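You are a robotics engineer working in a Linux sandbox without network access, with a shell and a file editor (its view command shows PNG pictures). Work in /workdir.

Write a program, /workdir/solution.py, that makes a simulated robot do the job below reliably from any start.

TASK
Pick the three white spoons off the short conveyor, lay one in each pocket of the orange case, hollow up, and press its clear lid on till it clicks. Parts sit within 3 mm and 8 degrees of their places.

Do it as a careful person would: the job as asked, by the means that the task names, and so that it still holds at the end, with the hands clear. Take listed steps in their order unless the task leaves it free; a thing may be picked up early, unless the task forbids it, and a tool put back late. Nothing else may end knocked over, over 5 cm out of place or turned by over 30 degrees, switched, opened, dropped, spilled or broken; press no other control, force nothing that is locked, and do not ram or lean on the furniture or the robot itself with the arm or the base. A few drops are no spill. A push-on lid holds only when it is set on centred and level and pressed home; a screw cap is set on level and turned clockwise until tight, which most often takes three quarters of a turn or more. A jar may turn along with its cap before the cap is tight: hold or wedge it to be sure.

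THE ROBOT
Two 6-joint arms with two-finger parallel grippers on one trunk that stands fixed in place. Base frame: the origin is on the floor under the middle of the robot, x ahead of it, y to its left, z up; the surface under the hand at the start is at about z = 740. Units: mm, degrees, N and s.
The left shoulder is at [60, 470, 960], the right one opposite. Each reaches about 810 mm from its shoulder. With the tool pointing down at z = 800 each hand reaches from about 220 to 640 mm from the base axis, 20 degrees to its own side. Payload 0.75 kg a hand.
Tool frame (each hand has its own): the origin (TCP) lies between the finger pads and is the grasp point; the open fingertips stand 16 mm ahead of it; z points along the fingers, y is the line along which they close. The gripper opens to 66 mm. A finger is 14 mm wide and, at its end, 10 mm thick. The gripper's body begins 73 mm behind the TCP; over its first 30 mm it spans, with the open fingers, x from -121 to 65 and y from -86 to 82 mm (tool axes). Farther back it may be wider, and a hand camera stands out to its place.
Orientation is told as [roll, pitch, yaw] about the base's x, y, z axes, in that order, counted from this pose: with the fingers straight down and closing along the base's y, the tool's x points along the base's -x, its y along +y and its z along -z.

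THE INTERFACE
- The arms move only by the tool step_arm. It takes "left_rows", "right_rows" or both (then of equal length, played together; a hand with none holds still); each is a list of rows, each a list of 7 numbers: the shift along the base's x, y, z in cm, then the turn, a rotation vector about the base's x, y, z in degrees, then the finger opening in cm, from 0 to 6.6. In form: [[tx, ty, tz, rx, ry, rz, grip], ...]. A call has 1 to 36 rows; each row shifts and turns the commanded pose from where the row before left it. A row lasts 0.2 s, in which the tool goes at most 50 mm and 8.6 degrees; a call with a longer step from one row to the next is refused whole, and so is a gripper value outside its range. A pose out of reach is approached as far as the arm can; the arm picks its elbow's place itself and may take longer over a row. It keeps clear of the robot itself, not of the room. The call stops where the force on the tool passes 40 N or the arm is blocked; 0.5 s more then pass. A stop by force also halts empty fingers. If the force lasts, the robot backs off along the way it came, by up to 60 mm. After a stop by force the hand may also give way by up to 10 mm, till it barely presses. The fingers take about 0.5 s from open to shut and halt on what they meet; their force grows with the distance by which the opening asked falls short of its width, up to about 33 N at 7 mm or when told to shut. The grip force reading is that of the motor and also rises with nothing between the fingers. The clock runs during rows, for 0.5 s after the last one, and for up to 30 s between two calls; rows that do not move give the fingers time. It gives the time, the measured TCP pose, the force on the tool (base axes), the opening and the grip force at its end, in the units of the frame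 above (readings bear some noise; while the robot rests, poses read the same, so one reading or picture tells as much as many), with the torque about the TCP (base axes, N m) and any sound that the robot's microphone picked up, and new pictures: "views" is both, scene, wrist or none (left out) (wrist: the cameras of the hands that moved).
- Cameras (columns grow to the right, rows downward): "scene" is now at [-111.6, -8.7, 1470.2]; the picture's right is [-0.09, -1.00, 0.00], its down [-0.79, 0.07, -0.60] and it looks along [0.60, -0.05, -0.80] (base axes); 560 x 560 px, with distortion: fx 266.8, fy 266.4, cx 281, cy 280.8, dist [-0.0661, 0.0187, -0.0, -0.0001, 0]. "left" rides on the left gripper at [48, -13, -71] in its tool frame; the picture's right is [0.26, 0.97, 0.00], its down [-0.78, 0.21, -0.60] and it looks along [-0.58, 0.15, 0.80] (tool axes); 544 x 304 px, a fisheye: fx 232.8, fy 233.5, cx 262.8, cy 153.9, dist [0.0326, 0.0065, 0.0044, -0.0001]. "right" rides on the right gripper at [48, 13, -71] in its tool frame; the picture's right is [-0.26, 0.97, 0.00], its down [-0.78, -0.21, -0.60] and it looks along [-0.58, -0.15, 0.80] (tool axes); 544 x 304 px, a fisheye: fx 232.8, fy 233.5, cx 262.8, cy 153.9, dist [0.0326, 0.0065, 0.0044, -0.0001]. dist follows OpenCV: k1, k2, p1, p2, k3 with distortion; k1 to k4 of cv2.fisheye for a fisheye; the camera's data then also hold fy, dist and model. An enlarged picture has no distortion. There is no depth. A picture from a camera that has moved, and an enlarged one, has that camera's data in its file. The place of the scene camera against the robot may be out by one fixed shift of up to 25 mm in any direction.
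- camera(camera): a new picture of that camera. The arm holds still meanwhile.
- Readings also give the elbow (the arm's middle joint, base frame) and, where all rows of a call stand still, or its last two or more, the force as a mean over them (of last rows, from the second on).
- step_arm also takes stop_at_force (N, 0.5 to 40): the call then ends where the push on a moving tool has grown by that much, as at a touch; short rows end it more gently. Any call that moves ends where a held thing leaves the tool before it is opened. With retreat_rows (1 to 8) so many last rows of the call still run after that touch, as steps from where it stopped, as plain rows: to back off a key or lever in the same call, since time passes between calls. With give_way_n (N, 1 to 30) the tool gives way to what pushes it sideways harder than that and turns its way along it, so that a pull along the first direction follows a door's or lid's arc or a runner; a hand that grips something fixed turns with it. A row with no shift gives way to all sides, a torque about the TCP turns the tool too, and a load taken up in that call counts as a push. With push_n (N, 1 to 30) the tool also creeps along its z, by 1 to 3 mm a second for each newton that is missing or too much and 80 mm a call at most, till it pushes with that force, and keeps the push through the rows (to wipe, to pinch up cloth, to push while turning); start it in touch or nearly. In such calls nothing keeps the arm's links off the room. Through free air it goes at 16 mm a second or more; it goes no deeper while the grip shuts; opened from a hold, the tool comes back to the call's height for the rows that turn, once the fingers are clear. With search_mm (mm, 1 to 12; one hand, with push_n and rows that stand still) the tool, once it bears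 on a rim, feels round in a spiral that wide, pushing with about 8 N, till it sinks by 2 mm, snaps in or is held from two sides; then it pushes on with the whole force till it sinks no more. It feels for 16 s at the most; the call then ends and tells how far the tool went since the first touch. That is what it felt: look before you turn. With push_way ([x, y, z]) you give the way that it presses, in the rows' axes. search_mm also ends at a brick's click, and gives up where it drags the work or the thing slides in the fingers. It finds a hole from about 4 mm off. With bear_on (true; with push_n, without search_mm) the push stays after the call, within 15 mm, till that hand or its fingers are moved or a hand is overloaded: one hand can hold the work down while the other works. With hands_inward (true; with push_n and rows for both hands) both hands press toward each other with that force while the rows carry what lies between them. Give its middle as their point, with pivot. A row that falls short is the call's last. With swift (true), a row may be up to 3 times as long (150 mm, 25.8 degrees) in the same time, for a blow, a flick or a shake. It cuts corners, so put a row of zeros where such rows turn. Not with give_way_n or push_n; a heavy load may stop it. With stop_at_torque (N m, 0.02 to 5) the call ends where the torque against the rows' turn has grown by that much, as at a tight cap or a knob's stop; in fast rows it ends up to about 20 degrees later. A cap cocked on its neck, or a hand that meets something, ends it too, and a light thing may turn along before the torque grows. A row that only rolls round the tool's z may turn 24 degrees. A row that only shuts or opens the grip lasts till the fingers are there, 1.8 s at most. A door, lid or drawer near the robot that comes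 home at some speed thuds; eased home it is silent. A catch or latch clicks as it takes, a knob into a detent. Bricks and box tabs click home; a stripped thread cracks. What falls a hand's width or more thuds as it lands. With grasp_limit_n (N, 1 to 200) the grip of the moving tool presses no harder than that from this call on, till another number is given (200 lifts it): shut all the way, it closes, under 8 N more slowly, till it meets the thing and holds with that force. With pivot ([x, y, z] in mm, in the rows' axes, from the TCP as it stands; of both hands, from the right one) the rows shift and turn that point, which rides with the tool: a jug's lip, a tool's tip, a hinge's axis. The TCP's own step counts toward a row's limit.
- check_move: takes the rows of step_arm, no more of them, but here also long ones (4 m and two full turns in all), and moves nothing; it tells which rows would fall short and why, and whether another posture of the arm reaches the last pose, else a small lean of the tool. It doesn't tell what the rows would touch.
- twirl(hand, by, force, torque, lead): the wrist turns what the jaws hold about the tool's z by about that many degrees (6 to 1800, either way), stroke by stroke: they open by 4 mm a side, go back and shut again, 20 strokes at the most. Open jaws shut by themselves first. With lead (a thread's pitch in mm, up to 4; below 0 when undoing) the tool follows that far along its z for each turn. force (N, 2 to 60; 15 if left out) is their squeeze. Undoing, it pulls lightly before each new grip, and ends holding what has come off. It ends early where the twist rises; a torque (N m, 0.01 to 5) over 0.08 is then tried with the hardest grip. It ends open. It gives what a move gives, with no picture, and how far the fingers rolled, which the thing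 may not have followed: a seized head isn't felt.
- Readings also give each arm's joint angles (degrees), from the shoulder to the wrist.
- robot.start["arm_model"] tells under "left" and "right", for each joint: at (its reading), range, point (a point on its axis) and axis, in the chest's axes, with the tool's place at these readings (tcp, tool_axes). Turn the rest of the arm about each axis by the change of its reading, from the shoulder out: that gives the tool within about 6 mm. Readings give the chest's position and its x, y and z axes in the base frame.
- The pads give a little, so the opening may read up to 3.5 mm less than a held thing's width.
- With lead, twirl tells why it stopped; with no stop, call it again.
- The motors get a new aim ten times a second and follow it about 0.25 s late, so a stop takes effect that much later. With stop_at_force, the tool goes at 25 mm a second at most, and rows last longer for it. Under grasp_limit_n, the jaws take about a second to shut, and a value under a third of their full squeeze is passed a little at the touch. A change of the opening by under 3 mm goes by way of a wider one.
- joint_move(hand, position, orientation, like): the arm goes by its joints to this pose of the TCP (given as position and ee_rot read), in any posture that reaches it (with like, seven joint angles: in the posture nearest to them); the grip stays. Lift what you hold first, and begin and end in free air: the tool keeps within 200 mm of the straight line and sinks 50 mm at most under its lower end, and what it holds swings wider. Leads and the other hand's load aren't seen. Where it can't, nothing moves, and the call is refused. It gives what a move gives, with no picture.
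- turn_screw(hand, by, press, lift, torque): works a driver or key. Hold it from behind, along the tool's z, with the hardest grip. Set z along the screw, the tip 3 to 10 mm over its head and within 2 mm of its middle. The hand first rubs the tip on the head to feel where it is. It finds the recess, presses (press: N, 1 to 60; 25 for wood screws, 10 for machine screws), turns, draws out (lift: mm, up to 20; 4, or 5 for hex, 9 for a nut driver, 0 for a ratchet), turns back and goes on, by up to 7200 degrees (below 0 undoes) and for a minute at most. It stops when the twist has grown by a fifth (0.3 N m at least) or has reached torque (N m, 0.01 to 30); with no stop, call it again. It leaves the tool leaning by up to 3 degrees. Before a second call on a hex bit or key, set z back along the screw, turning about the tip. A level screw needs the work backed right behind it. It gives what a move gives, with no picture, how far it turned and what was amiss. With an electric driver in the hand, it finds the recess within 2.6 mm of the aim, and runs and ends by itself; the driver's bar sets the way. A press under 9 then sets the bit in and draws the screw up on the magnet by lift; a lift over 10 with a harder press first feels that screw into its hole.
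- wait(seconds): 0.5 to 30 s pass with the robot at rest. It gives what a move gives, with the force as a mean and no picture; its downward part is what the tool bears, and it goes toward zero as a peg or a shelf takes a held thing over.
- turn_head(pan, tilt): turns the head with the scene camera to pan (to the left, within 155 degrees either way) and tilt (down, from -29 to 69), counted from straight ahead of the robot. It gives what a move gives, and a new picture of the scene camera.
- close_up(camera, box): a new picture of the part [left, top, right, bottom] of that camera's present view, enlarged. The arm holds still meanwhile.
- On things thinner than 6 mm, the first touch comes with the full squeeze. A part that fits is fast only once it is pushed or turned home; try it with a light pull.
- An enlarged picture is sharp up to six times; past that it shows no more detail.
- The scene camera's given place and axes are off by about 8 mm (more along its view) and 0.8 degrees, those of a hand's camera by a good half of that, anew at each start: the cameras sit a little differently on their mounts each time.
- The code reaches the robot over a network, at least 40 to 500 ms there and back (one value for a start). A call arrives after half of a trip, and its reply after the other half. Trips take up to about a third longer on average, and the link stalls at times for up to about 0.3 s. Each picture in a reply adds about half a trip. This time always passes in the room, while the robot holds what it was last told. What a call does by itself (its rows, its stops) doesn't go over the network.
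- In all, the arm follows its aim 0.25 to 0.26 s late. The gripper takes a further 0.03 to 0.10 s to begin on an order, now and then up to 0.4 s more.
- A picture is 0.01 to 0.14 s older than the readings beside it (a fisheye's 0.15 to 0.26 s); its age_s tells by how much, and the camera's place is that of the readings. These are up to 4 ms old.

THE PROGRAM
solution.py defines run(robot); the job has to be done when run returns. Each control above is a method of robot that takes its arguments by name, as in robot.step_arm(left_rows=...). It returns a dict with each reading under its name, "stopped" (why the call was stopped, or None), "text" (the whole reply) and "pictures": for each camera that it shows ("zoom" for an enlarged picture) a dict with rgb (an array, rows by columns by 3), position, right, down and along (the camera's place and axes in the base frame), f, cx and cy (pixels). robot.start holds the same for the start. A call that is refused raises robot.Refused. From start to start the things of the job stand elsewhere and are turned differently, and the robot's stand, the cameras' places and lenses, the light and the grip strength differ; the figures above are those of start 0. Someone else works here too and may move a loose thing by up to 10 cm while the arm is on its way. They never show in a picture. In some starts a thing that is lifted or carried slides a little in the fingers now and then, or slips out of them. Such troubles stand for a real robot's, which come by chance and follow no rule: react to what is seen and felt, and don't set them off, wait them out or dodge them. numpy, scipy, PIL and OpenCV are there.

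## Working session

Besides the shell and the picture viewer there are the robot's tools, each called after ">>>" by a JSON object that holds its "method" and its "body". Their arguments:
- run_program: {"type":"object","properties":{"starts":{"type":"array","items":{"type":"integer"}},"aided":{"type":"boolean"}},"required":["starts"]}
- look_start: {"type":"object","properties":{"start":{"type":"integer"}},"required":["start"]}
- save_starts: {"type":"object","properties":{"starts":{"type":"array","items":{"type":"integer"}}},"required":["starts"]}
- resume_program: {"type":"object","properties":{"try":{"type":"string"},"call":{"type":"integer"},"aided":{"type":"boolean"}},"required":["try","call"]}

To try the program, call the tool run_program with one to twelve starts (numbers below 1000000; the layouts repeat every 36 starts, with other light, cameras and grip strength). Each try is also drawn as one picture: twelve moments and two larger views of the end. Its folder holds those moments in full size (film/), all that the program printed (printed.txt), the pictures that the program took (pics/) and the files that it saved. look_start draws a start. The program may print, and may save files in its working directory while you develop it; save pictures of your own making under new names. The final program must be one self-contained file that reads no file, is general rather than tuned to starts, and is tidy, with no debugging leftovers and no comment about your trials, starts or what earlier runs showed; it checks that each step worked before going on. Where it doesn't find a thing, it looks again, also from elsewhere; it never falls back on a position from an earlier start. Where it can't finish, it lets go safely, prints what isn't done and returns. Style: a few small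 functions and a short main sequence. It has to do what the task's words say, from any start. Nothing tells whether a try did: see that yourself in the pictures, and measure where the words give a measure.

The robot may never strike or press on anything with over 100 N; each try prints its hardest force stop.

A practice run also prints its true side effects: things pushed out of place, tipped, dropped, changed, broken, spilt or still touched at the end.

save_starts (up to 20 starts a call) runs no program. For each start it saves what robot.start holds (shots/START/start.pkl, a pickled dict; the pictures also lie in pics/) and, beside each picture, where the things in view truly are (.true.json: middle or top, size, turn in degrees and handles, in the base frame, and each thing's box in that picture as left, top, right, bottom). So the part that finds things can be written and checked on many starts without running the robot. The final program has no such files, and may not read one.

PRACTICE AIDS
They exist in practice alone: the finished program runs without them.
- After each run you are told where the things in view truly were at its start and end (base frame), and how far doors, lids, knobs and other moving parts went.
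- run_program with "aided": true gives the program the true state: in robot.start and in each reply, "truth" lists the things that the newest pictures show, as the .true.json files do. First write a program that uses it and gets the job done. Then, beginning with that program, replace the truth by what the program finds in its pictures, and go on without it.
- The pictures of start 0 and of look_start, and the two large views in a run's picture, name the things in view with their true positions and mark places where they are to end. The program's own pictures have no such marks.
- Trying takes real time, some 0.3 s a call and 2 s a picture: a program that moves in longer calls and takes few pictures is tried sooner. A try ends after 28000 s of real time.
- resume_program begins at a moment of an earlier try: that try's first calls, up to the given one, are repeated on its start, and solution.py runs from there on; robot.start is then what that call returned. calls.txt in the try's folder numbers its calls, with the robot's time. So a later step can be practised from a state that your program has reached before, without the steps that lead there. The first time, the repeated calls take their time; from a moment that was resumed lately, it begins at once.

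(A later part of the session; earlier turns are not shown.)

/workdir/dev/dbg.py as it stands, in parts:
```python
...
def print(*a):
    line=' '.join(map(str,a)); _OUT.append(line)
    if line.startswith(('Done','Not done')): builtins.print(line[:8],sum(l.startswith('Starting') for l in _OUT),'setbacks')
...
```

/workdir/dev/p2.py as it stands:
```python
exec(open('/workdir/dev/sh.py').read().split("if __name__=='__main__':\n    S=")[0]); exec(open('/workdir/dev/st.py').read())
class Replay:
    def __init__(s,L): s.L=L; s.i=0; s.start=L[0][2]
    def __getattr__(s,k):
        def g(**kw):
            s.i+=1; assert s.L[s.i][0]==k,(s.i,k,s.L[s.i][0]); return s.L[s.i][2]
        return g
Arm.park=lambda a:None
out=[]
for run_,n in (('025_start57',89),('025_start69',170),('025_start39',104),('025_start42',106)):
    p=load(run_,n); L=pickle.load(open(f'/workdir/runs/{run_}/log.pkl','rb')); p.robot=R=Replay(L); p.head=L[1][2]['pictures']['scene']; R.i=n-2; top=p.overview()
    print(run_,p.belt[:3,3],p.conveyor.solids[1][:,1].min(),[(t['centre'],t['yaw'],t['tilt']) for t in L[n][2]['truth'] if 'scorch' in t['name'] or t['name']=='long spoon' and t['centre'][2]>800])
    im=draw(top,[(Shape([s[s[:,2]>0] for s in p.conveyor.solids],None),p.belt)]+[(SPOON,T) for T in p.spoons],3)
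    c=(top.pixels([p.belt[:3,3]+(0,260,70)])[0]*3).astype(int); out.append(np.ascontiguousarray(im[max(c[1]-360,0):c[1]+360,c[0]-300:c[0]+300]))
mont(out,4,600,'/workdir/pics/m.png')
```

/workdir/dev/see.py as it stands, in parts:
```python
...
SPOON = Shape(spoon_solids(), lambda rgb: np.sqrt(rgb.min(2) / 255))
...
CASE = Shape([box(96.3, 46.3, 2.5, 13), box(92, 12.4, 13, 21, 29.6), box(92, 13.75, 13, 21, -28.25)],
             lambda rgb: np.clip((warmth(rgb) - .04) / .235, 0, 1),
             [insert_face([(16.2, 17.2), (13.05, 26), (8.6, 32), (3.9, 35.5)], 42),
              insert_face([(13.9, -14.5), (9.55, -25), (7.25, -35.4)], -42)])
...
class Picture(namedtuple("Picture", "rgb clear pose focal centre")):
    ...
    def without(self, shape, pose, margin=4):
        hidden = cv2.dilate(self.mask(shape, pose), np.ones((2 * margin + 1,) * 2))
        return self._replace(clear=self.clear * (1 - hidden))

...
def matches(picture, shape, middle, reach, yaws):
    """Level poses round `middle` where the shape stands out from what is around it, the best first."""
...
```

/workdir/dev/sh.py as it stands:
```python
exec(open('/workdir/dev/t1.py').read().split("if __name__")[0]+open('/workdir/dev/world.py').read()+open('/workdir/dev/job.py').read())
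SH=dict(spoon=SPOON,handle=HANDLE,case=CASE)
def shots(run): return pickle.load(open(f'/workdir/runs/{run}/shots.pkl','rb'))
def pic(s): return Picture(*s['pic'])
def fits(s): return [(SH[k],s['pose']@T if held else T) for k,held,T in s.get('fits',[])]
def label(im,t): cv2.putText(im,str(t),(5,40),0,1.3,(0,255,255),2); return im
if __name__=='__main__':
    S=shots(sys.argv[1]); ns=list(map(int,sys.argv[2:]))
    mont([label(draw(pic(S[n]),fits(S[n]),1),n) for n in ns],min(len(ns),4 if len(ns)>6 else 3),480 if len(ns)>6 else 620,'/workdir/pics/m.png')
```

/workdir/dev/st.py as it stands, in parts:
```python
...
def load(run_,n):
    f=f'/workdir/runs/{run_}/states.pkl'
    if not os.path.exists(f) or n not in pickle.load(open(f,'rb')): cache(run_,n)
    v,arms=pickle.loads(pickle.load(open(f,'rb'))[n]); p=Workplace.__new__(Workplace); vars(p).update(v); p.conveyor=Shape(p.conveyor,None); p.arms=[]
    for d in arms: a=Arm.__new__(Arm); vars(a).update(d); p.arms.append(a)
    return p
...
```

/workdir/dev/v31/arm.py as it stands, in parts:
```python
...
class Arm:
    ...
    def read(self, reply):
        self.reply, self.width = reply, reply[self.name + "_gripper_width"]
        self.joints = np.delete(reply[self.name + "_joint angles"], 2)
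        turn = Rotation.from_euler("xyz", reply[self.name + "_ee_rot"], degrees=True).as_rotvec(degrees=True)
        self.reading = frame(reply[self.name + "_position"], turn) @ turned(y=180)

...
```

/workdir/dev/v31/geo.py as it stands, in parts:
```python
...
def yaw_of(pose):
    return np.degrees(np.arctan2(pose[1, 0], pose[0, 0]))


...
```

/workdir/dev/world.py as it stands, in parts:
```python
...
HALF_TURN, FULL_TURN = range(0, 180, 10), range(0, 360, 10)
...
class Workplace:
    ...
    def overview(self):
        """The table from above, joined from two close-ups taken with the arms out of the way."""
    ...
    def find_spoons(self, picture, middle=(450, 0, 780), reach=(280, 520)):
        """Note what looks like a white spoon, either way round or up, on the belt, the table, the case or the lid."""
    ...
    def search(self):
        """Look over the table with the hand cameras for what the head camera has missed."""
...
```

```bash
cd /workdir; export OMP_NUM_THREADS=1; cat > dev/q6.py <<'E'
import re,glob,collections,numpy as np,sys
S=collections.defaultdict(list)
for f in sorted(glob.glob('/workdir/runs/0[23][0-9]_start*/dbg.txt')):
    n=int(f.split('/')[3][:3])
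    if n<int(sys.argv[1]) or n in(29,32) or '031_start79' in f or '031_start81' in f: continue
    for blk in open(f).read().split('\nplan ')[1:]:
        h=blk.split('\n')[0]
        m=re.match(r'\d+ spoon .*from \(\S+ \S+ (\S+) .* lean (\S+) roll (\S+)',h)
        if not m or 'FAILED spot' in blk.split('survey')[0]: continue
        b=blk.split('survey')[0]; g=re.search(r'gripped (\d+)',b); s=re.search(r'# (\d+) \S+ stopped in row (\d+).*left the tool',b)
        held=re.search(r'held long spoon \[([^\]]*)\]',b)
        res='miss' if not g else 'early' if s and int(s[1])-int(g[1])==1 and int(s[2])<=4 else 'slip' if s else 'ok'
        S[(int(m[2].replace('-0','0')),abs(int(m[3])))].append((res,held and np.array(held[1].split(),float),f[14:25]))
np.set_printoptions(precision=1,suppress=True)
for k in sorted(S):
    v=S[k]; H=np.array([x[1] for x in v if x[1] is not None])
    print(k,dict(collections.Counter(x[0] for x in v)),len(H) and (H.mean(0),H.std(0)),[x[2] for x in v if x[0] in('miss','early')])
E
python3 dev/q6.py 23
cat > dev/q5.py <<'E'
exec(open('/workdir/dev/p2.py').read().split("out=[]")[0])
run_,n='037_start81',95
p=load(run_,n); L=pickle.load(open(f'/workdir/runs/{run_}/log.pkl','rb')); p.robot=R=Replay(L); p.head=L[1][2]['pictures']['scene']; R.i=n-3; top=p.overview()
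T=p.upturned[0]; p.sightings=[]; p.find_spoons(top,T[:3,3],40)
for pose,sc,sh in p.sightings: print(pose[:3,3].round(1),round(yaw_of(pose)),round(sc,2),sh is SPOON)
for g in matches(top,SPOON,T[:3,3]-(0,0,30),40,FULL_TURN): print(g[:3,3],yaw_of(g))
p.sightings=[]; p.find_spoons(top.without(CASE,p.case))
for pose,sc,sh in p.sightings: print(pose[:3,3].round(1),round(yaw_of(pose)),round(sc,2),sh is SPOON)
E
python3 dev/q5.py
```

```text
(-30, 0) {'ok': 14, 'miss': 1, 'slip': 1} (array([-0.3,  0. , -0.6,  0.3,  0.2,  0. ]), array([1. , 0.1, 1. , 0.8, 0.7, 0.9])) ['025_start70']
(-20, 0) {'ok': 10} (array([-0.8, -0. , -0.4, -0.5, -0.2,  0.1]), array([0.6, 0.3, 1.1, 1.4, 1. , 1.3])) []
(-10, 0) {'ok': 12} (array([-0.7,  0.1, -0.5,  0.4,  0.2,  0.6]), array([0.6, 0.3, 0.7, 0.7, 3.2, 1.6])) []
(0, 0) {'ok': 113, 'slip': 8, 'miss': 1} (array([-0.1,  0.1, -0.1, -0.1,  0. ,  0.7]), array([1.1, 0.2, 1.1, 0.6, 2.8, 2. ])) ['028_start65']
(0, 4) {'ok': 1} (array([ 1.9,  0.7,  1.1,  0.7, -0.8,  5.7]), array([0., 0., 0., 0., 0., 0.])) []
(10, 0) {'miss': 5, 'ok': 34, 'slip': 1} (array([-0.2, -0. , -0.2, -0.1,  0.6,  0.4]), array([1. , 0.3, 0.9, 0.5, 1.1, 2.3])) ['025_start54', '025_start54', '025_start54', '025_start54', '025_start69']
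(10, 4) {'miss': 2} 0 ['025_start38', '028_start65']
(20, 0) {'ok': 27, 'miss': 1, 'slip': 1} (array([-0.1,  0. , -0.2,  0.1, -0.2,  0.3]), array([0.9, 0.2, 0.7, 0.5, 1.8, 1.9])) ['028_start65']
(30, 0) {'ok': 25, 'miss': 1} (array([-0.4, -0.1, -0.3,  0. , -0.1, -0.4]), array([0.9, 0.2, 0.7, 0.9, 0.6, 2. ])) ['028_start74']
(30, 4) {'ok': 4, 'early': 4} (array([-0.6, -0.1, -0.6,  0.1, -0.3,  0.5]), array([0.2, 0.2, 0.1, 0.8, 0. , 1.1])) ['026_start57', '026_start57', '037_start57', '037_start57']
(40, 0) {'ok': 3, 'early': 1} (array([ 0.7,  0.1, -0.3,  0. , -0.2, -0.1]), array([0.3, 0.1, 0. , 0.4, 0.2, 0.3])) ['034_start77']
[470.7 -16.  809.9] 92 0.72 True
[476.9  -7.1 810.3] -89 0.33 False
[478.8  -0.7 810.1] -108 0.29 False
[470.8 -15.8 809.9] 86 0.73 True
[480.1 -33.6 810.2] 116 0.12 False
[477.4 -24.2 810.3] -59 0.17 False
[498.27 -15.13 780.21] 90.0
[504.46   6.5  780.21] -130.0
[502.91 -36.77 780.21] 119.99999999999999
[439.54  17.32 780.21] 90.0
[490.2  89.2 809.9] 163 0.73 True
[481.6  91.9 810. ] -19 0.42 True
[470.7 -16.  809.9] 92 0.72 True
[476.9  -7.  810.3] -89 0.34 False
[480.1   1.4 810. ] -116 0.2 False
[476.6 -15.1 810.2] 77 0.76 False
[529.3 395.8 810.4] -108 0.24 False
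[525.6 388.2 810.4] 68 0.17 False
[480.6  93.5 810.4] -28 0.28 True
[489.2  89.3 810.5] 162 0.82 True
[262.5 306.3 740.1] 77 0.06 False
[265.6 315.5 740.1] -98 0.03 False
[261.9 283.3 740.1] 77 0.07 False
[265.3 293.  740.2] -98 0.04 False
[262.7 332.1 740.1] 77 0.06 False
[260.3 341.4 740. ] -88 0.04 False
```

```bash
cd /workdir; ls; ls dev; wc -l dev/geo.py dev/see.py dev/arm.py dev/world.py dev/job.py; cat dev/build.sh
```

```text
dev
pics
runs
shots
solution.py
start0
X.pkl
arm.py
b.sh
ba1.py
build.sh
c1.py
c2.py
cal.py
calib_data.py
calib_model.py
casefit.py
common.py
core.py
core_old.py
dbg.py
dyn.py
e1.py
e10.py
e11.py
e12.py
e13.py
e14.py
e2.py
e3.py
e4.py
e5.py
e6.py
e7.py
e8.py
e9.py
ed.py
env.py
fingfit.py
fingfit2.py
fingfit3.py
flip.py
geo.py
j.py
job.py
k1.py
k2.py
k3.py
k4.py
k5.py
k6.py
k7.py
k8.py
k9.py
lg.py
lidfit.py
mont.py
mv.py
old
p1.py
p10.py
p11.py
p2.py
p3.py
p4.py
p5.py
p6.py
p7.py
p8.py
p9.py
ps.py
q1.py
q2.py
q3.py
q4.py
q5.py
q6.py
reach.py
rel.py
res.py
rp.py
see.py
sh.py
shapefit.py
spoonfit.py
spy.py
st.py
stress.py
t1.py
t10.py
t11.py
t12.py
t13.py
t14.py
t15.py
t16.py
t17.py
t18.py
t2.py
t3.py
t4.py
t5.py
t6.py
t7.py
t8.py
t9.py
v31
vis.py
world.py
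x1.py
   98 dev/geo.py
  228 dev/see.py
  125 dev/arm.py
  246 dev/world.py
  340 dev/job.py
 1037 total
cd /workdir; if [ "$1" = final ]; then cat dev/{geo,see,arm,world,job}.py > solution.py; elif [ -n "$1" ]; then cat dev/{geo,see,arm,world,job,dbg,$1}.py > solution.py; else cat dev/{geo,see,arm,world,job,dbg}.py > solution.py; fi; python3 -c "import runpy;runpy.run_path('solution.py')"; wc -l solution.py
```

```bash
cd /workdir; cat dev/geo.py dev/see.py
```

```text
"""Lay the three white spoons from the conveyor in the orange case and press its lid on.

Lengths are in mm, angles in degrees, poses are 4 x 4 matrices in the base frame. A thing's own frame has its
origin under its middle and x along its length (toward the tip, for a spoon).
"""
from collections import namedtuple
from contextlib import suppress
from itertools import islice, product

import cv2
import numpy as np
from numpy.linalg import inv, norm
from scipy.linalg import eigvalsh
from scipy.ndimage import map_coordinates
from scipy.optimize import least_squares
from scipy.signal import fftconvolve
from scipy.spatial.transform import Rotation

TABLE, BELT, PLATFORM, TRAVEL = 740, 810, 840, 872
POCKET_FLOOR, INSERT_TOP, LID_SEAT, RAIL_GAP = 14, 21, 15, 10
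SHOULDER = np.array([60, 470, 960])
JOINT_LOW = np.array([-165, -90, 30, -150, 15, -165])
JOINT_HIGH = np.array([165, 67, 165, 150, 118, 165])
BACKLASH, SOFTNESS = np.array([.2, .62, .14, 0, .04, .14]), .0205


class Setback(Exception):
    """A step did not work out."""


# ---------------------------------------------------------------- poses

def frame(place=(0, 0, 0), turn=(0, 0, 0)):
    pose = np.eye(4)
    pose[:3, :3] = cv2.Rodrigues(np.radians(np.array(turn, float)))[0]
    pose[:3, 3] = place
    return pose


def turned(x=0, y=0, z=0):
    return frame(turn=(x, y, z))


def raised(pose, height):
    return frame((0, 0, height)) @ pose


def apply(pose, points):
    return np.asarray(points) @ pose[..., :3, :3].swapaxes(-1, -2) + pose[..., None, :3, 3]


def nudge(pose, step):
    """The pose shifted by step[:3] and turned about its own origin by step[3:], in the base's axes."""
    moved = turned(*step[3:]) @ pose
    moved[:3, 3] = pose[:3, 3] + step[:3]
    return moved


def gap(start, end):
    """The nudge that takes one pose to another."""
    turn = Rotation.from_matrix(end[:3, :3] @ start[:3, :3].T).as_rotvec(degrees=True)
    return np.r_[end[:3, 3] - start[:3, 3], turn]


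def distance(one, other):
    return norm(one[:3, 3] - other[:3, 3])


def yaw_of(pose):
    return np.degrees(np.arctan2(pose[1, 0], pose[0, 0]))


def lying(pose, height):
    return frame((*pose[:2, 3], height), (0, 0, yaw_of(pose)))


def forward(joints, side):
    pan, lift, bend, roll, pitch, spin = joints
    return (frame(SHOULDER * (1, side, 1), (0, 0, -side * pan)) @ turned(y=lift)
            @ frame((60, 0, 300), (0, bend - 90, 0)) @ frame((300, 0, 0), (-side * roll, 0, 0))
            @ turned(y=pitch) @ turned(x=-side * spin) @ frame((199.5, 0, 0), (0, 90, 0)))


def inverse(tool, side):
    """Joint angles for one tool pose or for a stack of them."""
    x, y, z = np.moveaxis(tool[..., :3, 3] - 199.5 * tool[..., :3, 2] - SHOULDER * (1, side, 1), -1, 0)
    upper, slant, span = np.hypot(60, 300), np.arctan2(60, 300), np.sqrt(x * x + y * y + z * z)
    pan = np.arctan2(y, x)
    lift = np.arccos(z / span) - np.arccos(np.clip((60 ** 2 + span ** 2) / (2 * upper * span), -1, 1))
    bend = np.arccos(np.clip((span ** 2 - upper ** 2 - 300 ** 2) / (600 * upper), -1, 1))
    sin, cos = np.sin(lift + bend), np.cos(lift + bend)
    forearm = [(sin * np.cos(pan), sin * np.sin(pan), cos), (-np.sin(pan), np.cos(pan), 0 * pan),
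               (-cos * np.cos(pan), -cos * np.sin(pan), sin)]
    a, b, c = (np.einsum("i...,...ij->j...", np.array(axis), tool[..., :3, :3]) for axis in forearm)
    return np.degrees(np.stack([-side * pan, lift - slant, bend + slant, -side * np.arctan2(b[2], -c[2]),
                                np.arccos(np.clip(a[2], -1, 1)), -side * np.arctan2(a[1], -a[0])], -1))


# ---------------------------------------------------------------- what the things look like

def warmth(rgb):
    return (rgb[..., 0] - rgb[..., 2]) / (rgb[..., 0] + 40)


def largest_patch(mask):
    _, labels = cv2.connectedComponents(np.uint8(mask))
    return labels == 1 + np.bincount(labels.ravel(), minlength=2)[1:].argmax()


def silhouette(rgb):
    """1 on all that stands before the pale, even wall."""
    grey = cv2.GaussianBlur(rgb.mean(2), (0, 0), 1.5)
    even = (np.hypot(*np.gradient(grey)) < .8) & (grey > .7 * np.percentile(grey, 70))
    wall = largest_patch(cv2.erode(np.uint8(even), np.ones((5, 5))))
    return 1 - cv2.dilate(np.float32(wall), cv2.getStructuringElement(cv2.MORPH_ELLIPSE, (13, 13)))


def box(half_length, half_width, low, high, y=0):
    return np.array(list(product((-half_length, half_length), (y - half_width, y + half_width), (low, high))))


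def rounded_box(half_length, half_width, low, high, radius):
    core = box(half_length - radius, half_width - radius, low + radius, high - radius)
    ways = np.array([way for way in product((-1, 0, 1), repeat=3) if any(way)])
    return (core[:, None] + radius * ways / norm(ways, axis=1)[:, None]).reshape(-1, 3)


def insert_face(notch, edge):
    """Top outline of one of the case's two blocks, each with three half pockets."""
    notch, mouth = [(-x, y) for x, y in notch] + notch[::-1], notch[0][1]
    corners = [(-92, edge), (-92, mouth), *((x + k, y) for k in (-60, 0, 60) for x, y in notch), (92, mouth), (92, edge)]
    return np.c_[corners, np.full(len(corners), INSERT_TOP)]


def spoon_solids():
    t = np.radians(np.arange(0, 360, 15))
    rim = np.c_[6.3 + 27.7 * np.cos(t), 17 * np.sin(t) * (1 - .1 * np.cos(t)), 8 + 0 * t]
    stub = np.array([(-14, 10.2, 8), (-34, 6.1, 8), (-34, 3.8, 0), (-14, 6.6, 1)])
    return [np.r_[rim, rim * (1, .97, .9)], np.r_[stub, stub * (1, -1, 1)]]


def fingers(width, length=47):
    tip = np.array([(7.9, 0, 17.3), (-2.1, 0, 17.3), (7.9, 1.7, 17.3), (-2.1, 1.7, 17.3)])
    root = np.array([(17.1, 4.6, -30), (-19.2, 4.6, -30), (17.1, 22.9, -30), (-19.2, 16.8, -30)])
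    finger = np.r_[tip, tip + (root - tip) * length / 47.3] + (0, width / 2, 0)
    return Shape([finger, finger * (1, -1, 1)], silhouette)


# Convex solids give the silhouette, tint is high on the thing, faces are outlined by shadow inside it.
Shape = namedtuple("Shape", "solids tint faces", defaults=[()])
SPOON = Shape(spoon_solids(), lambda rgb: np.sqrt(rgb.min(2) / 255))
UPTURNED = SPOON._replace(solids=[solid * (1, 1, -1) + (0, 0, 8) for solid in SPOON.solids])
HANDLE = Shape([rounded_box(22, 8, 12, 34, 2.8)], lambda rgb: np.clip(2 * warmth(rgb), 0, 1))
LID = Shape([box(95.5, 45.5, 0, 14)], None)
CASE = Shape([box(96.3, 46.3, 2.5, 13), box(92, 12.4, 13, 21, 29.6), box(92, 13.75, 13, 21, -28.25)],
             lambda rgb: np.clip((warmth(rgb) - .04) / .235, 0, 1),
             [insert_face([(16.2, 17.2), (13.05, 26), (8.6, 32), (3.9, 35.5)], 42),
              insert_face([(13.9, -14.5), (9.55, -25), (7.25, -35.4)], -42)])
POCKETS = np.array([frame((x, 0, POCKET_FLOOR), (0, 0, 90)) for x in (-60, 0, 60)])
SEATS = np.array([frame((0, 0, LID_SEAT), (0, 0, yaw)) for yaw in (0, 180)])


# ---------------------------------------------------------------- finding them in pictures

FAR, NEAR = (18, 12, 8, 5, 3, 3), (6, 4, 4, 3, 2)


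class Picture(namedtuple("Picture", "rgb clear pose focal centre")):
    """A pinhole picture; clear is 1 where nothing stands in the way."""

    def pixels(self, points):
        seen = apply(inv(self.pose), points)
        return self.centre + self.focal * seen[:, :2] / np.maximum(seen[:, 2:], 1)

    def point(self, pixel, height):
        way = np.insert(pixel - self.centre, 2, self.focal, -1) @ self.pose[:3, :3].T
        return self.pose[:3, 3] + way * (height - self.pose[2, 3]) / way[..., 2:]

    def outline(self, solid, pose):
        return solid[cv2.convexHull(self.pixels(apply(pose, solid)).astype(np.float32), returnPoints=False)[:, 0]]

    def mask(self, shape, pose):
        mask = np.zeros(self.clear.shape, np.float32)
        for solid in shape.solids:
            points = apply(pose, solid)
            corners = np.clip(self.pixels(points[apply(inv(self.pose), points)[:, 2] > 5]), -2e4, 2e4)
            if len(corners):
                cv2.fillConvexPoly(mask, cv2.convexHull(np.round(corners * 16).astype(np.int32)), 1, shift=4)
        return mask

    def without(self, shape, pose, margin=4):
        hidden = cv2.dilate(self.mask(shape, pose), np.ones((2 * margin + 1,) * 2))
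        return self._replace(clear=self.clear * (1 - hidden))

    def overhead(self, middle, reach, cell):
        """The view turned straight down, at `cell` mm a pixel in the level of `middle`."""
        size = 2 * (np.ones(2) * reach / cell).astype(int) + 1
        top = Picture(None, None, frame(self.pose[:3, 3], (180, 0, 0)), (self.pose[2, 3] - middle[2]) / cell, 0)
        top = top._replace(centre=size // 2 - top.pixels([middle])[0])
        source, target = (np.c_[p.focal * np.eye(3, 2), (*p.centre, 1)] @ p.pose[:3, :3].T for p in (self, top))
        layers = cv2.GaussianBlur(np.dstack([self.rgb, self.clear]), (0, 0), max(.4 * self.focal / top.focal, .3))
        layers = cv2.warpPerspective(layers, target @ inv(source), tuple(size))
        return top._replace(rgb=layers[..., :3], clear=np.float32(layers[..., 3] > .99))


def camera_pose(data):
    axes = np.array([data["right"], data["down"], data["along"]]).T
    return frame(data["position"], Rotation.from_matrix(axes).as_rotvec(degrees=True))


def white_balance(rgb):
    """Channel gains that make the room, which is mostly grey and white, neutral."""
    lit = rgb[(rgb.min(2) > 60) & (rgb.max(2) < 245)].astype(np.float32)
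    return 1 / np.median(lit / lit.mean(1, keepdims=True), axis=0)


def close_up(robot, camera, middle, half, gains):
    size = np.array(robot.start["pictures"][camera]["rgb"].shape[1::-1])
    half = min(half, size.min() / 2 - 1)
    middle = np.clip(middle, half, size - half)
    data = robot.close_up(camera=camera, box=[int(v) for v in (*middle - half, *middle + half)])["pictures"]["zoom"]
    rgb = np.float32(data["rgb"] * gains)
    return Picture(rgb, np.ones_like(rgb[..., 0]), camera_pose(data), data["f"], np.array([data["cx"], data["cy"]]))


def sample(image, pixels, order=1, outside=np.nan):
    return map_coordinates(image, [pixels[..., 1], pixels[..., 0]], order=order, cval=outside)


def edge_points(picture, polygon, pose):
    """Points along a closed polygon and their outward normals in the picture."""
    corners = picture.pixels(apply(pose, polygon))
    sides = np.roll(corners, -1, 0) - corners
    lengths = norm(sides, axis=1)
    side = np.searchsorted(np.cumsum(lengths), along := np.arange(.01, lengths.sum(), max(5, lengths.sum() / 400)))
    rest = ((np.cumsum(lengths)[side] - along) / lengths[side])[:, None]
    normals = sides[side, ::-1] * (1, -1) / lengths[side, None]
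    winding = np.sign(np.sum(corners[:, 0] * sides[:, 1] - corners[:, 1] * sides[:, 0]))
    return polygon[side] * rest + np.roll(polygon, -1, 0)[side] * (1 - rest), normals * winding


def nearest_fall(image, pixels, normals, reach):
    """How far along each normal the image falls most steeply, and how steeply."""
    steps = np.arange(-reach - 1, reach + 1.01, .5)
    values = sample(image, pixels[:, None] + steps[None, :, None] * normals[:, None])
    falls = np.nan_to_num(values[:, :-2] - values[:, 2:])
    best = 1 + np.argmax(falls[:, 1:-1] * (1 - .3 * (steps[2:-2] / reach) ** 2), 1)
    before, peak, after = (falls[np.arange(len(best)), best + k] for k in (-1, 0, 1))
    return steps[best + 1] + np.clip((after - before) / np.maximum(2 * peak - before - after, 1e-6), -1, 1) / 4, peak


def visible_edges(picture, shape, pose, images, reach):
    """The shape's edge points in plain view, their normals, the pixels that match them and the match's strength."""
    mask, found = picture.mask(shape, pose), []
    polygons = [(picture.outline(solid, pose), 0) for solid in shape.solids] + [(face, 1) for face in shape.faces]
    for polygon, inner in polygons:
        points, normals = edge_points(picture, polygon, pose)
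        pixels = picture.pixels(apply(pose, points))
        keep = (sample(mask, pixels + 2 * normals, 0, -1) == inner) & (sample(picture.clear, pixels, 0, 0) > 0)
        points, normals, pixels = points[keep], normals[keep], pixels[keep]
        shifts, falls = nearest_fall(images[inner], pixels, normals, reach)
        found.append((points, normals, pixels + shifts[:, None] * normals, np.clip((falls - .006) / .02, 0, 1)))
    return map(np.concatenate, zip(*found))


def fit(picture, shape, guess, doubt, reaches=FAR):
    """The pose near `guess` that puts the shape's edges on the picture's, and how well: the share of the edges
    that agree, among those of the direction where it is least."""
    images = [cv2.GaussianBlur(image, (0, 0), 1) for image in (shape.tint(picture.rgb), picture.rgb[..., 2] / 255)]
    pose, prior = guess, np.diag(4 / np.square(doubt))
    for reach in reaches:
        points, normals, targets, strength = visible_edges(picture, shape, pose, images, reach)
        if len(points) < 15:
            return guess, 0

        def misses(trial):
            return ((targets - picture.pixels(apply(trial, points))) * normals).sum(1)

        for narrowing in (2, 3, 4, 5):
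            miss = misses(pose)
            slopes = np.array([miss - misses(nudge(pose, step)) for step in np.eye(6) / 100]) * 100
            weighted = slopes * strength / (1 + (miss * narrowing / reach) ** 2) ** 2
            pose = nudge(pose, np.linalg.solve(weighted @ slopes.T + prior, weighted @ miss + prior @ gap(pose, guess)))
    agreeing = normals.T * strength * (abs(miss) < 1.3)
    return pose, eigvalsh(agreeing @ normals, normals.T @ normals + 2 * np.eye(2))[0]


def best_of(fits):
    return max(fits, key=lambda result: result[1], default=(None, 0))


def refit(picture, shape, guess, doubt):
    return best_of(fit(picture, shape, guess, doubt, reaches) for reaches in (FAR, NEAR))


def matches(picture, shape, middle, reach, yaws):
    """Level poses round `middle` where the shape stands out from what is around it, the best first."""
    radius = norm(np.concatenate(shape.solids), axis=1).max() + 14
    cell = radius / 32
    top = picture.overhead(middle, np.add(reach, radius), cell)
    patch = picture.overhead(middle, radius, cell)
    tint = shape.tint(top.rgb)
    layers, scores = np.float32([top.clear, top.clear * tint, top.clear * tint ** 2]), []
    for yaw in yaws:
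        inside = patch.mask(shape, frame(middle, (0, 0, yaw)))
        around = cv2.dilate(inside, np.ones((7, 7))) - inside
        kernels = np.array([part[::-1, ::-1] / part.sum() for part in (inside, around)])
        share, *sums = fftconvolve(layers[:, None], kernels[None], "valid", axes=(2, 3))
        mean, square = sums / np.maximum(share, .01)
        contrast = mean[0] - mean[1]
        noise = np.maximum(square - mean ** 2, 0).sum(0) * 2 + .01
        scores.append(contrast / np.sqrt(contrast ** 2 + noise) * np.clip(share.min(0) / .6, 0, 1))
    best, which = np.max(scores, 0), np.argmax(scores, 0)
    while best.max() > .35:
        row, column = np.unravel_index(best.argmax(), best.shape)
        yield frame(top.point(np.add((column, row), len(inside) // 2), middle[2]), (0, 0, yaws[which[row, column]]))
        cv2.circle(best, (int(column), int(row)), 14, 0, -1)


def locate(picture, shape, middle, reach, doubt, yaws, least, flips=(0,)):
    """The pose of the one such thing within reach of `middle`, or None."""
    guesses = islice(matches(picture, shape, middle, reach, yaws), 2)
    pose, score = best_of(fit(picture, shape, guess @ turned(z=flip), doubt) for guess in guesses for flip in flips)
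    return pose if score > least else None
```

```bash
cd /workdir; cat dev/arm.py dev/world.py
```

```text
# ---------------------------------------------------------------- the arms

def hovering(tool, height=TRAVEL):
    lifted = tool.copy()
    lifted[..., 2, 3] = np.maximum(tool[..., 2, 3], height)
    return lifted


def overlook(tool, height=TRAVEL):
    """The tool drawn back along its fingers to the height, where its camera sees what they point at."""
    backed = tool.copy()
    backed[..., :3, 3] += tool[..., :3, 2] * np.maximum(height - tool[..., 2:3, 3], 0) / tool[..., 2:3, 2]
    return backed


class Arm:
    """One arm. Poses are where the tool truly is: the readings corrected by the joints' offsets."""

    def __init__(self, robot, name):
        self.robot, self.name, self.side = robot, name, 1 if name == "left" else -1
        self.offsets, self.slack, self.opening, self.gains = np.zeros(6), np.zeros(6), 66, np.ones(3)
        self.load = self.taken_from = None
        self.read(robot.start)
        self.given_mount = self.mount = inv(self.reading) @ camera_pose(robot.start["pictures"][name])
        self.home = frame((330, 500 * self.side, 1000), (0, 180, 0))

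    def read(self, reply):
        self.reply, self.width = reply, reply[self.name + "_gripper_width"]
        self.joints = np.delete(reply[self.name + "_joint angles"], 2)
        turn = Rotation.from_euler("xyz", reply[self.name + "_ee_rot"], degrees=True).as_rotvec(degrees=True)
        self.reading = frame(reply[self.name + "_position"], turn) @ turned(y=180)

    def correction(self, joints, offsets):
        return forward(joints + offsets, self.side) @ inv(forward(joints, self.side))

    @property
    def pose(self):
        return self.correction(self.joints, self.offsets) @ self.reading

    def play(self, steps, **options):
        rows = [[*map(float, step / np.array([10, 10, 10, 1, 1, 1])), self.opening / 10] for step in steps]
        for first in range(0, len(rows), 36):
            self.read(self.robot.step_arm(**{self.name + "_rows": rows[first:first + 36]}, **options))
            if self.reply["stopped"]:
                self.slack = np.zeros(6)
                raise Setback(self.reply["stopped"])

    def follow(self, poses):
        """Go through the poses, the first being the present one, and take up the joints' backlash on the way."""
        path = inverse(np.array(poses), self.side) - self.offsets
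        aim, steps = forward(path[0] + self.slack, self.side), []
        for before, joints in zip(path, path[1:]):
            self.slack = np.where(abs(joints - before) > .03, np.sign(joints - before) * BACKLASH, self.slack)
            step = gap(aim, aim := forward(joints + self.slack, self.side))
            parts = int(max(norm(step[:3]) / 32, norm(step[3:]) / 7.5)) + 1
            steps += [step / parts] * parts
        self.play(steps + [np.zeros(6)])

    def move(self, goal, stride=12):
        """A straight move."""
        start = self.pose
        way = gap(start, goal)
        count = int(max(norm(way[:3]) / stride, norm(way[3:]) / 4)) + 1
        self.follow([nudge(start, way * part) for part in np.linspace(0, 1, count + 1)])

    def settle(self, goal, within=(.8, .8, 1, .7, .7, .6), tries=8):
        """Move to the goal and correct until the readings agree with it; ease off if something holds the hand up."""
        pushed = 0
        for _ in range(tries):
            way = gap(self.pose, goal)
            if (abs(way) < within).all():
                return
            self.move(aim := nudge(self.pose, way * np.where(abs(way) < 3, .85, 1)))
            pushed += self.pose[2, 3] - aim[2, 3]
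            if pushed > 8:
                return self.move(raised(self.pose, pushed - 5))

    def travel(self, goal, height=TRAVEL, opening=None):
        """Rise clear of everything on the table, then set the fingers and swing over to the goal by the joints."""
        if self.pose[2, 3] < height - 12:
            self.move(hovering(self.pose, height))
        self.opening = self.opening if opening is None else opening
        start, end = inverse(self.pose, self.side), inverse(goal, self.side)
        count = int(abs(end - start).max() / 6) + 2
        poses = np.array([forward(joints, self.side) for joints in np.linspace(start, end, count)])
        poses[:, 2, 3] = np.linspace(poses[0, 2, 3], poses[-1, 2, 3], count)
        self.follow(poses)

    def park(self):
        if norm(gap(self.pose, self.home)) > 40:
            self.travel(self.home, opening=66)

    def grip(self, opening, **options):
        self.opening = opening
        self.play(np.zeros((2, 6)), **options)

    def pressing(self, start, force):
        """Where to aim, from a touch at `start`, for the soft joints to press straight down with this force."""
        joints = inverse(start, self.side)
        levers = np.array([forward(joints + step, self.side)[2, 3] - start[2, 3] for step in np.eye(6)])
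        return forward(joints - SOFTNESS * force * levers, self.side)

    def look(self):
        picture = close_up(self.robot, self.name, np.array([263, 152]), 150, self.gains)
        return picture._replace(pose=self.pose @ self.mount).without(fingers(self.width, 72), self.pose, 5)

    def measure_camera(self):
        """Find the hand camera's colour cast and its place on the hand, from two like views of the fingers."""
        mounts, doubt = [], (6, 6, 6, .6, .6, .6)
        for yaw in (-30, -45, -15, -55):
            self.travel(frame((380, 330 * self.side, 1050), (0, 0, yaw * self.side)) @ turned(y=132))
            picture, shape = self.look(), fingers(self.width)
            self.gains = self.gains * white_balance(picture.rgb)
            picture = picture._replace(clear=np.ones_like(picture.clear), pose=self.given_mount)
            seen, _ = best_of(fit(picture, shape, frame(picture.pose[:3, 2] * shift), doubt, (24, 16, 10, 6, 3, 3))
                              for shift in (-12, 0, 12))
            seen, score = fit(picture, shape._replace(tint=lambda rgb: -rgb.mean(2) / 255), seen, doubt, NEAR)
            if score > .45:
                self.mount = inv(seen) @ self.given_mount
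                if any(norm(gap(self.mount, other)) < 1.5 for other in mounts):
                    return self.park()
                mounts.append(self.mount)
        raise Setback(f"the {self.name} camera does not show its fingers")


# ---------------------------------------------------------------- the workplace

LEVEL, FLAT = (8, 8, 1, .5, .5, 15), (8, 8, 4, .05, .05, 15)
LOOSE, TILTED, ROUGH = (8, 8, 4, 1.5, 1.5, 15), (8, 8, 2, 8, 8, 15), (20, 20, 20, 1, 1, 15)
HAND = np.array([(68, 25, -60), (65, 50, -75), (30, 86, -73), (-30, 86, -73), (-75, 50, -78), (-121, 45, -88), (-121, 45, -150)])
FINGER = np.array([(x * s, y, z) for s in (-1, 1) for x, y, z in ((7, 0, 16), (7, 10, 16), (12, 15, -7), (18, 22, -30))])
HALF_TURN, FULL_TURN = range(0, 180, 10), range(0, 360, 10)


def is_white(picture, spoon):
    bowl = picture.mask(Shape(SPOON.solids[:1], None), spoon) * picture.clear > 0
    return bowl.any() and np.median(warmth(picture.rgb[bowl])) < .15


def is_hollow_up(picture, spoon):
    """Whether the dark cells between the ribs of its stub show."""
    points = list(product(np.arange(-32, -17, .5), (-1.5, 0, 1.5), [7.5]))
    light = sample(picture.rgb.min(2), picture.pixels(apply(spoon, points)), outside=0).reshape(-1, 3).mean(1)
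    ribs = np.minimum(np.maximum.accumulate(light), np.maximum.accumulate(light[::-1])[::-1])
    return (ribs - light).max() > .07 * light.max()


class Workplace:
    """Where the conveyor, the case, the lid and the loose white spoons were last seen, and what is done."""

    def __init__(self, robot):
        self.robot, self.arms = robot, [Arm(robot, "left"), Arm(robot, "right")]
        self.head = robot.turn_head(pan=0, tilt=50)["pictures"]["scene"]
        self.gains, self.head_fix = white_balance(self.head["rgb"]), np.eye(4)
        self.belt = self.conveyor = self.scorched = self.case = self.lid = None
        self.sightings, self.spoons, self.upturned, self.failures, self.filled = [], [], [], [], set()
        self.closed, self.calibrated, self.setbacks = False, False, 0

    def head_view(self, pose, solid):
        """A close-up of a solid by the head camera."""
        head = Picture(None, None, self.head_fix @ camera_pose(self.head), self.head["f"], np.array([self.head["cx"], self.head["cy"]]))
        corners = head.pixels(apply(pose, solid))
        picture = close_up(self.robot, "scene", corners.mean(0), np.ptp(corners, axis=0).max() / 2, self.gains)
        return picture._replace(pose=self.head_fix @ picture.pose)

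    def overview(self):
        """The table from above, joined from two close-ups taken with the arms out of the way."""
        for arm in self.arms:
            arm.park()
        halves = [self.head_view(frame((430, y, TABLE)), box(215, 280, 0, 60)) for y in (-250, 250)]
        right, left = (half.overhead((480, 0, 780), (310, 600), 1) for half in halves)
        top = right._replace(rgb=np.where(left.clear[..., None] > 0, left.rgb, right.rgb),
                             clear=np.maximum(left.clear, right.clear))
        self.find_belt(top)
        return top

    def find_belt(self, top):
        blue, brown = (cv2.morphologyEx(np.uint8(warmth(rgb) * top.clear > .17), cv2.MORPH_OPEN, np.ones((7, 7)))
                       for rgb in (top.rgb[..., ::-1], top.rgb))
        blue = top.point(np.argwhere(largest_patch(blue))[:, ::-1], BELT)
        if len(blue) < 15000:
            raise Setback("the conveyor is not to be seen")
        low, high = np.percentile(blue, (1, 99), axis=0)
        brown = top.point(np.argwhere(brown)[:, ::-1], BELT + 6)
        self.scorched = brown[brown[:, 0] > low[0] - 12]
        self.belt, half = frame((low + high) / 2) @ frame((0, 0, TABLE - BELT)), (high[1] - low[1]) / 2
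        rails = np.concatenate([box(67, 0, 0, BELT - TABLE, y) for y in np.linspace(-half - 25, half + 25, 40)])
        self.conveyor = Shape([rails, box(67, 33, 0, BELT - TABLE + 4, half + 47)], None)

    def overhang(self, pose):
        """How far the case or the lid reaches under the conveyor's near rail."""
        return apply(pose, CASE.solids[0])[:, 0].max() - apply(self.belt, self.conveyor.solids[0])[:, 0].min()

    def relief(self, leaving_out=None):
        """A function that gives the height of the furniture and the things under any points."""
        def cells(points):
            return np.clip((points[..., :2] + (0, 800)) / 2, 0, (499, 799)).astype(np.int32)

        table, feet, wall = box(235, 600, -1, 0, -150), box(100, 300, 0, 1), box(200, 900, 0, 2000) + (385, 0, 0)
        solids = [apply(self.belt, solid) for solid in (table, feet, wall, *self.conveyor.solids)]
        solids.append(box(192, 800, 0, PLATFORM))
        for shape, pose in ((CASE, self.case), (LID, self.lid), *((SPOON, pose) for pose in self.spoons)):
            if pose is not None and pose is not leaving_out:
                solids += [apply(pose, solid) for solid in shape.solids]
        heights = np.zeros((800, 500), np.float32)
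        for solid in sorted(solids, key=lambda solid: solid[:, 2].max()):
            cv2.fillConvexPoly(heights, cv2.convexHull(cells(solid)), float(solid[:, 2].max()))
        heights[tuple(cells(self.scorched).T[::-1])] = BELT + 8
        return lambda points: heights[tuple(np.moveaxis(cells(points), -1, 0)[::-1])]

    def view(self, arm, thing):
        """The hand camera's picture, without the conveyor if that could hide a part of the thing."""
        picture = arm.look()
        return picture.without(self.conveyor, self.belt) if thing[2, 3] < BELT - 20 else picture

    def find_case(self, picture, doubt=LEVEL):
        beside = picture.without(self.conveyor, self.belt, 0)
        return locate(beside, CASE, (380, 0, TABLE), (170, 470), doubt, HALF_TURN, .28, (0, 180))

    def find_lid(self, picture):
        """The lid on its seat if it has been pressed on; else on the table, else loose on the filled case."""
        seat, beside = self.case @ SEATS[0], picture.without(self.conveyor, self.belt)
        lid, score = fit(picture, HANDLE, seat, LEVEL, NEAR)
        if not (self.closed and score > .35):
            lid = locate(beside.without(CASE, self.case), HANDLE, (380, 0, TABLE), (170, 500), LEVEL, HALF_TURN, .35)
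        if lid is None and len(self.filled) == 3:
            lid = locate(beside, HANDLE, seat[:3, 3], 100, LEVEL, HALF_TURN, .4)
        return lid if lid is not None and self.failures_at(lid) < 4 else None

    def find_spoons(self, picture, middle=(450, 0, 780), reach=(280, 520)):
        """Note what looks like a white spoon, either way round or up, on the belt, the table, the case or the lid."""
        ground = self.relief()
        for guess in islice(matches(picture, SPOON, middle, reach, FULL_TURN), 20):
            pixel = picture.pixels(apply(guess, [(0, 0, 8)]))[0]
            places = [picture.point(pixel, height + 8) - (0, 0, 8) for height in (BELT, TABLE + 17, TABLE)]
            places = [frame(place, (0, 0, yaw_of(guess))) for place in places if place[2] - 5 < ground(place) < PLATFORM]
            if places and is_white(picture, places[0]):
                for start in (places[0], places[0] @ frame((9, 0, 0), (0, 0, 180))):
                    sighting = *refit(picture, SPOON, start, TILTED), SPOON
                    if not is_hollow_up(picture, sighting[0]):
                        sighting = *refit(picture, UPTURNED, start, TILTED), UPTURNED
                    self.sightings.append(sighting)

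    def holds_spoon(self, picture, pocket):
        """Whether the pocket shows a white spoon, hollow up, that is not seen much better askew on it than in it."""
        pose, seated = fit(picture, SPOON, pocket, LOOSE, NEAR)
        askew = max((score for other, score, _ in self.sightings if distance(other, pocket) < 31), default=0)
        return is_white(picture, pocket) and is_hollow_up(picture, pose) and seated > askew - .35

    def choose_spoons(self, least):
        """Take the best sightings outside the filled pockets for the loose spoons."""
        for pose, score, shape in sorted(self.sightings, key=lambda sighting: -sighting[1]):
            known = self.spoons + [self.case @ POCKETS[k] for k in self.filled]
            believed = score > (.3 if self.on_case(pose) else least) and self.failures_at(pose) < 6
            if believed and len(known) < 3 and all(distance(pose, other) > 31 for other in known):
                self.spoons.append(lying(pose, pose[2, 3]))
                if shape is UPTURNED:
                    self.upturned.append(self.spoons[-1])

    def failures_at(self, pose):
        return sum(distance(pose, other) < 12 for other in self.failures)

    def on_case(self, pose):
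        return (abs((inv(self.case) @ pose)[:3, 3]) < (105, 55, 40)).all()

    def astray(self):
        return [pose for pose in self.spoons if self.on_case(pose)]

    def survey(self):
        top = self.overview()
        self.sightings, self.spoons, self.upturned, self.case, self.lid = [], [], [], self.find_case(top), None
        if self.case is None:
            return
        self.lid = self.find_lid(top)
        if not self.closed:
            near = self.head_view(self.case, box(125, 75, 0, 30))
            if self.lid is not None:
                top, near = top.without(HANDLE, self.lid), near.without(HANDLE, self.lid)
            self.find_spoons(top.without(CASE, self.case))
            self.find_spoons(near, raised(self.case, 17)[:3, 3], 110)
            self.filled = {k for k in self.filled if self.holds_spoon(near, self.case @ POCKETS[k])}
            self.choose_spoons(.5)

    def lacks_something(self):
        return self.case is None or (self.lid is None if len(self.filled) == 3 else not self.spoons)

    def search(self):
        """Look over the table with the hand cameras for what the head camera has missed."""
        for arm in self.arms:
            for y in (330, 110):
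                arm.travel(viewpoints(arm, (self.belt[0, 3] - 70, y * arm.side, 780), self.relief(), 1, 380)[0])
                picture = arm.look()
                self.case = self.find_case(picture, LOOSE) if self.case is None else self.case
                if self.case is not None:
                    self.lid = self.find_lid(picture) if self.lid is None else self.lid
                    self.find_spoons(picture)
            arm.park()
        for least in (.5, .3):
            if not self.spoons:
                self.choose_spoons(least)


def strain(arm, tools, ground, opening=66, height=TRAVEL):
    """How awkward each tool pose and the way to it are: infinite if out of reach or too near something."""
    def clearance(side):
        points = apply(tools[room > 0], np.r_[side, side * (1, -1, 1)])
        return (points[..., 2] - ground(points)).min(-1)

    joints = inverse(np.stack([tools, hovering(tools, height), overlook(tools, height)]), arm.side) - arm.offsets
    room = np.minimum(joints - JOINT_LOW, JOINT_HIGH - joints).min((0, -1))
    cost, body, tips = np.full(room.shape, np.inf), clearance(HAND), clearance(FINGER + (0, opening / 2, 0))
    penalty = 2 * np.exp(-room[room > 0] / 4) + 3 * np.exp(-abs(body) / 10) + 4 * (tips < -2)
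    cost[room > 0] = np.where((body > 7) & (tips > -6), penalty, np.inf)
    return cost


def viewpoints(arm, target, ground, count, nearest=220):
    """Tool poses, near the target and well apart, from which the hand camera looks at it."""
    angles = product(range(0, 360, 20), range(180, 105, -10), range(0, 360, 20))
    bearings = np.array([frame(target, (0, 0, a)) @ turned(y=b) @ turned(z=c) for a, b, c in angles])
    for away in range(nearest, 800, 40):
        tools = bearings @ frame((0, .15 * away, -away)) @ inv(arm.mount)
        tools = tools[(tools[:, 2, 3] > TRAVEL) & (tools[:, 2, 2] < -.75)]
        tools = tools[strain(arm, tools, ground) < .5]
        if len(tools) > 3 * count:
            wrists, chosen = inverse(tools, arm.side)[:, 3:], [np.argmin(tools[:, 2, 2])]
            while len(chosen) < count:
                chosen.append(norm(wrists[:, None] - wrists[chosen], axis=2).min(1).argmax())
            return tools[sorted(chosen, key=lambda k: wrists[k, 2])]
    raise Setback(f"the {arm.name} camera cannot be brought to bear")


def case_views(place, arm, case):
    """Joint readings, the case as seen from each by the uncorrected arm, and how far off it was."""
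    views = []
    for tool in viewpoints(arm, case[:3, 3], place.relief(), 5):
        arm.travel(tool)
        picture = arm.look()
        seen = locate(picture, CASE, case[:3, 3], 80, (20, 20, 15, 4, 4, 8), yaw_of(case) + np.arange(-10, 11, 5), .5)
        if seen is not None:
            views.append((arm, arm.joints, seen, distance(seen, picture.pose)))
    arm.park()
    if len(views) < 3:
        raise Setback(f"the {arm.name} camera does not show the case")
    return views


def calibrate(place):
    """Find both arms' joint offsets and the head camera's true place from views of the case."""
    for arm in place.arms:
        arm.measure_camera()
    before = place.find_case(place.overview(), ROUGH)
    if before is None:
        raise Setback("the case is not to be seen")
    views = [view for arm in place.arms for view in case_views(place, arm, lying(before, TABLE))]

    def misses(unknown):
        case, offsets = frame((*unknown[:2], TABLE), (0, 0, unknown[2])), dict(zip(place.arms, unknown[3:].reshape(2, 6)))
        gaps = [gap(case, arm.correction(joints, offsets[arm]) @ seen) / (1, 1, 1, .4, .4, .4) * 210 / away
                for arm, joints, seen, away in views]
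        return np.r_[np.ravel(gaps), unknown[3:] / np.tile((2, .4, .4, 3, 3, 3), 2)]

    solved = least_squares(misses, np.r_[before[:2, 3], yaw_of(before), np.zeros(12)], loss="soft_l1")
    after = place.find_case(place.overview(), ROUGH)
    if after is None or norm(gap(before, after)) > 12 or np.percentile(abs(solved.fun), 92) > 3:
        raise Setback("the views of the case do not agree")
    for arm, offsets in zip(place.arms, solved.x[3:].reshape(2, 6)):
        arm.offsets = offsets
    place.head_fix, place.calibrated = frame((*solved.x[:2], TABLE), (0, 0, solved.x[2])) @ inv(after), True
```

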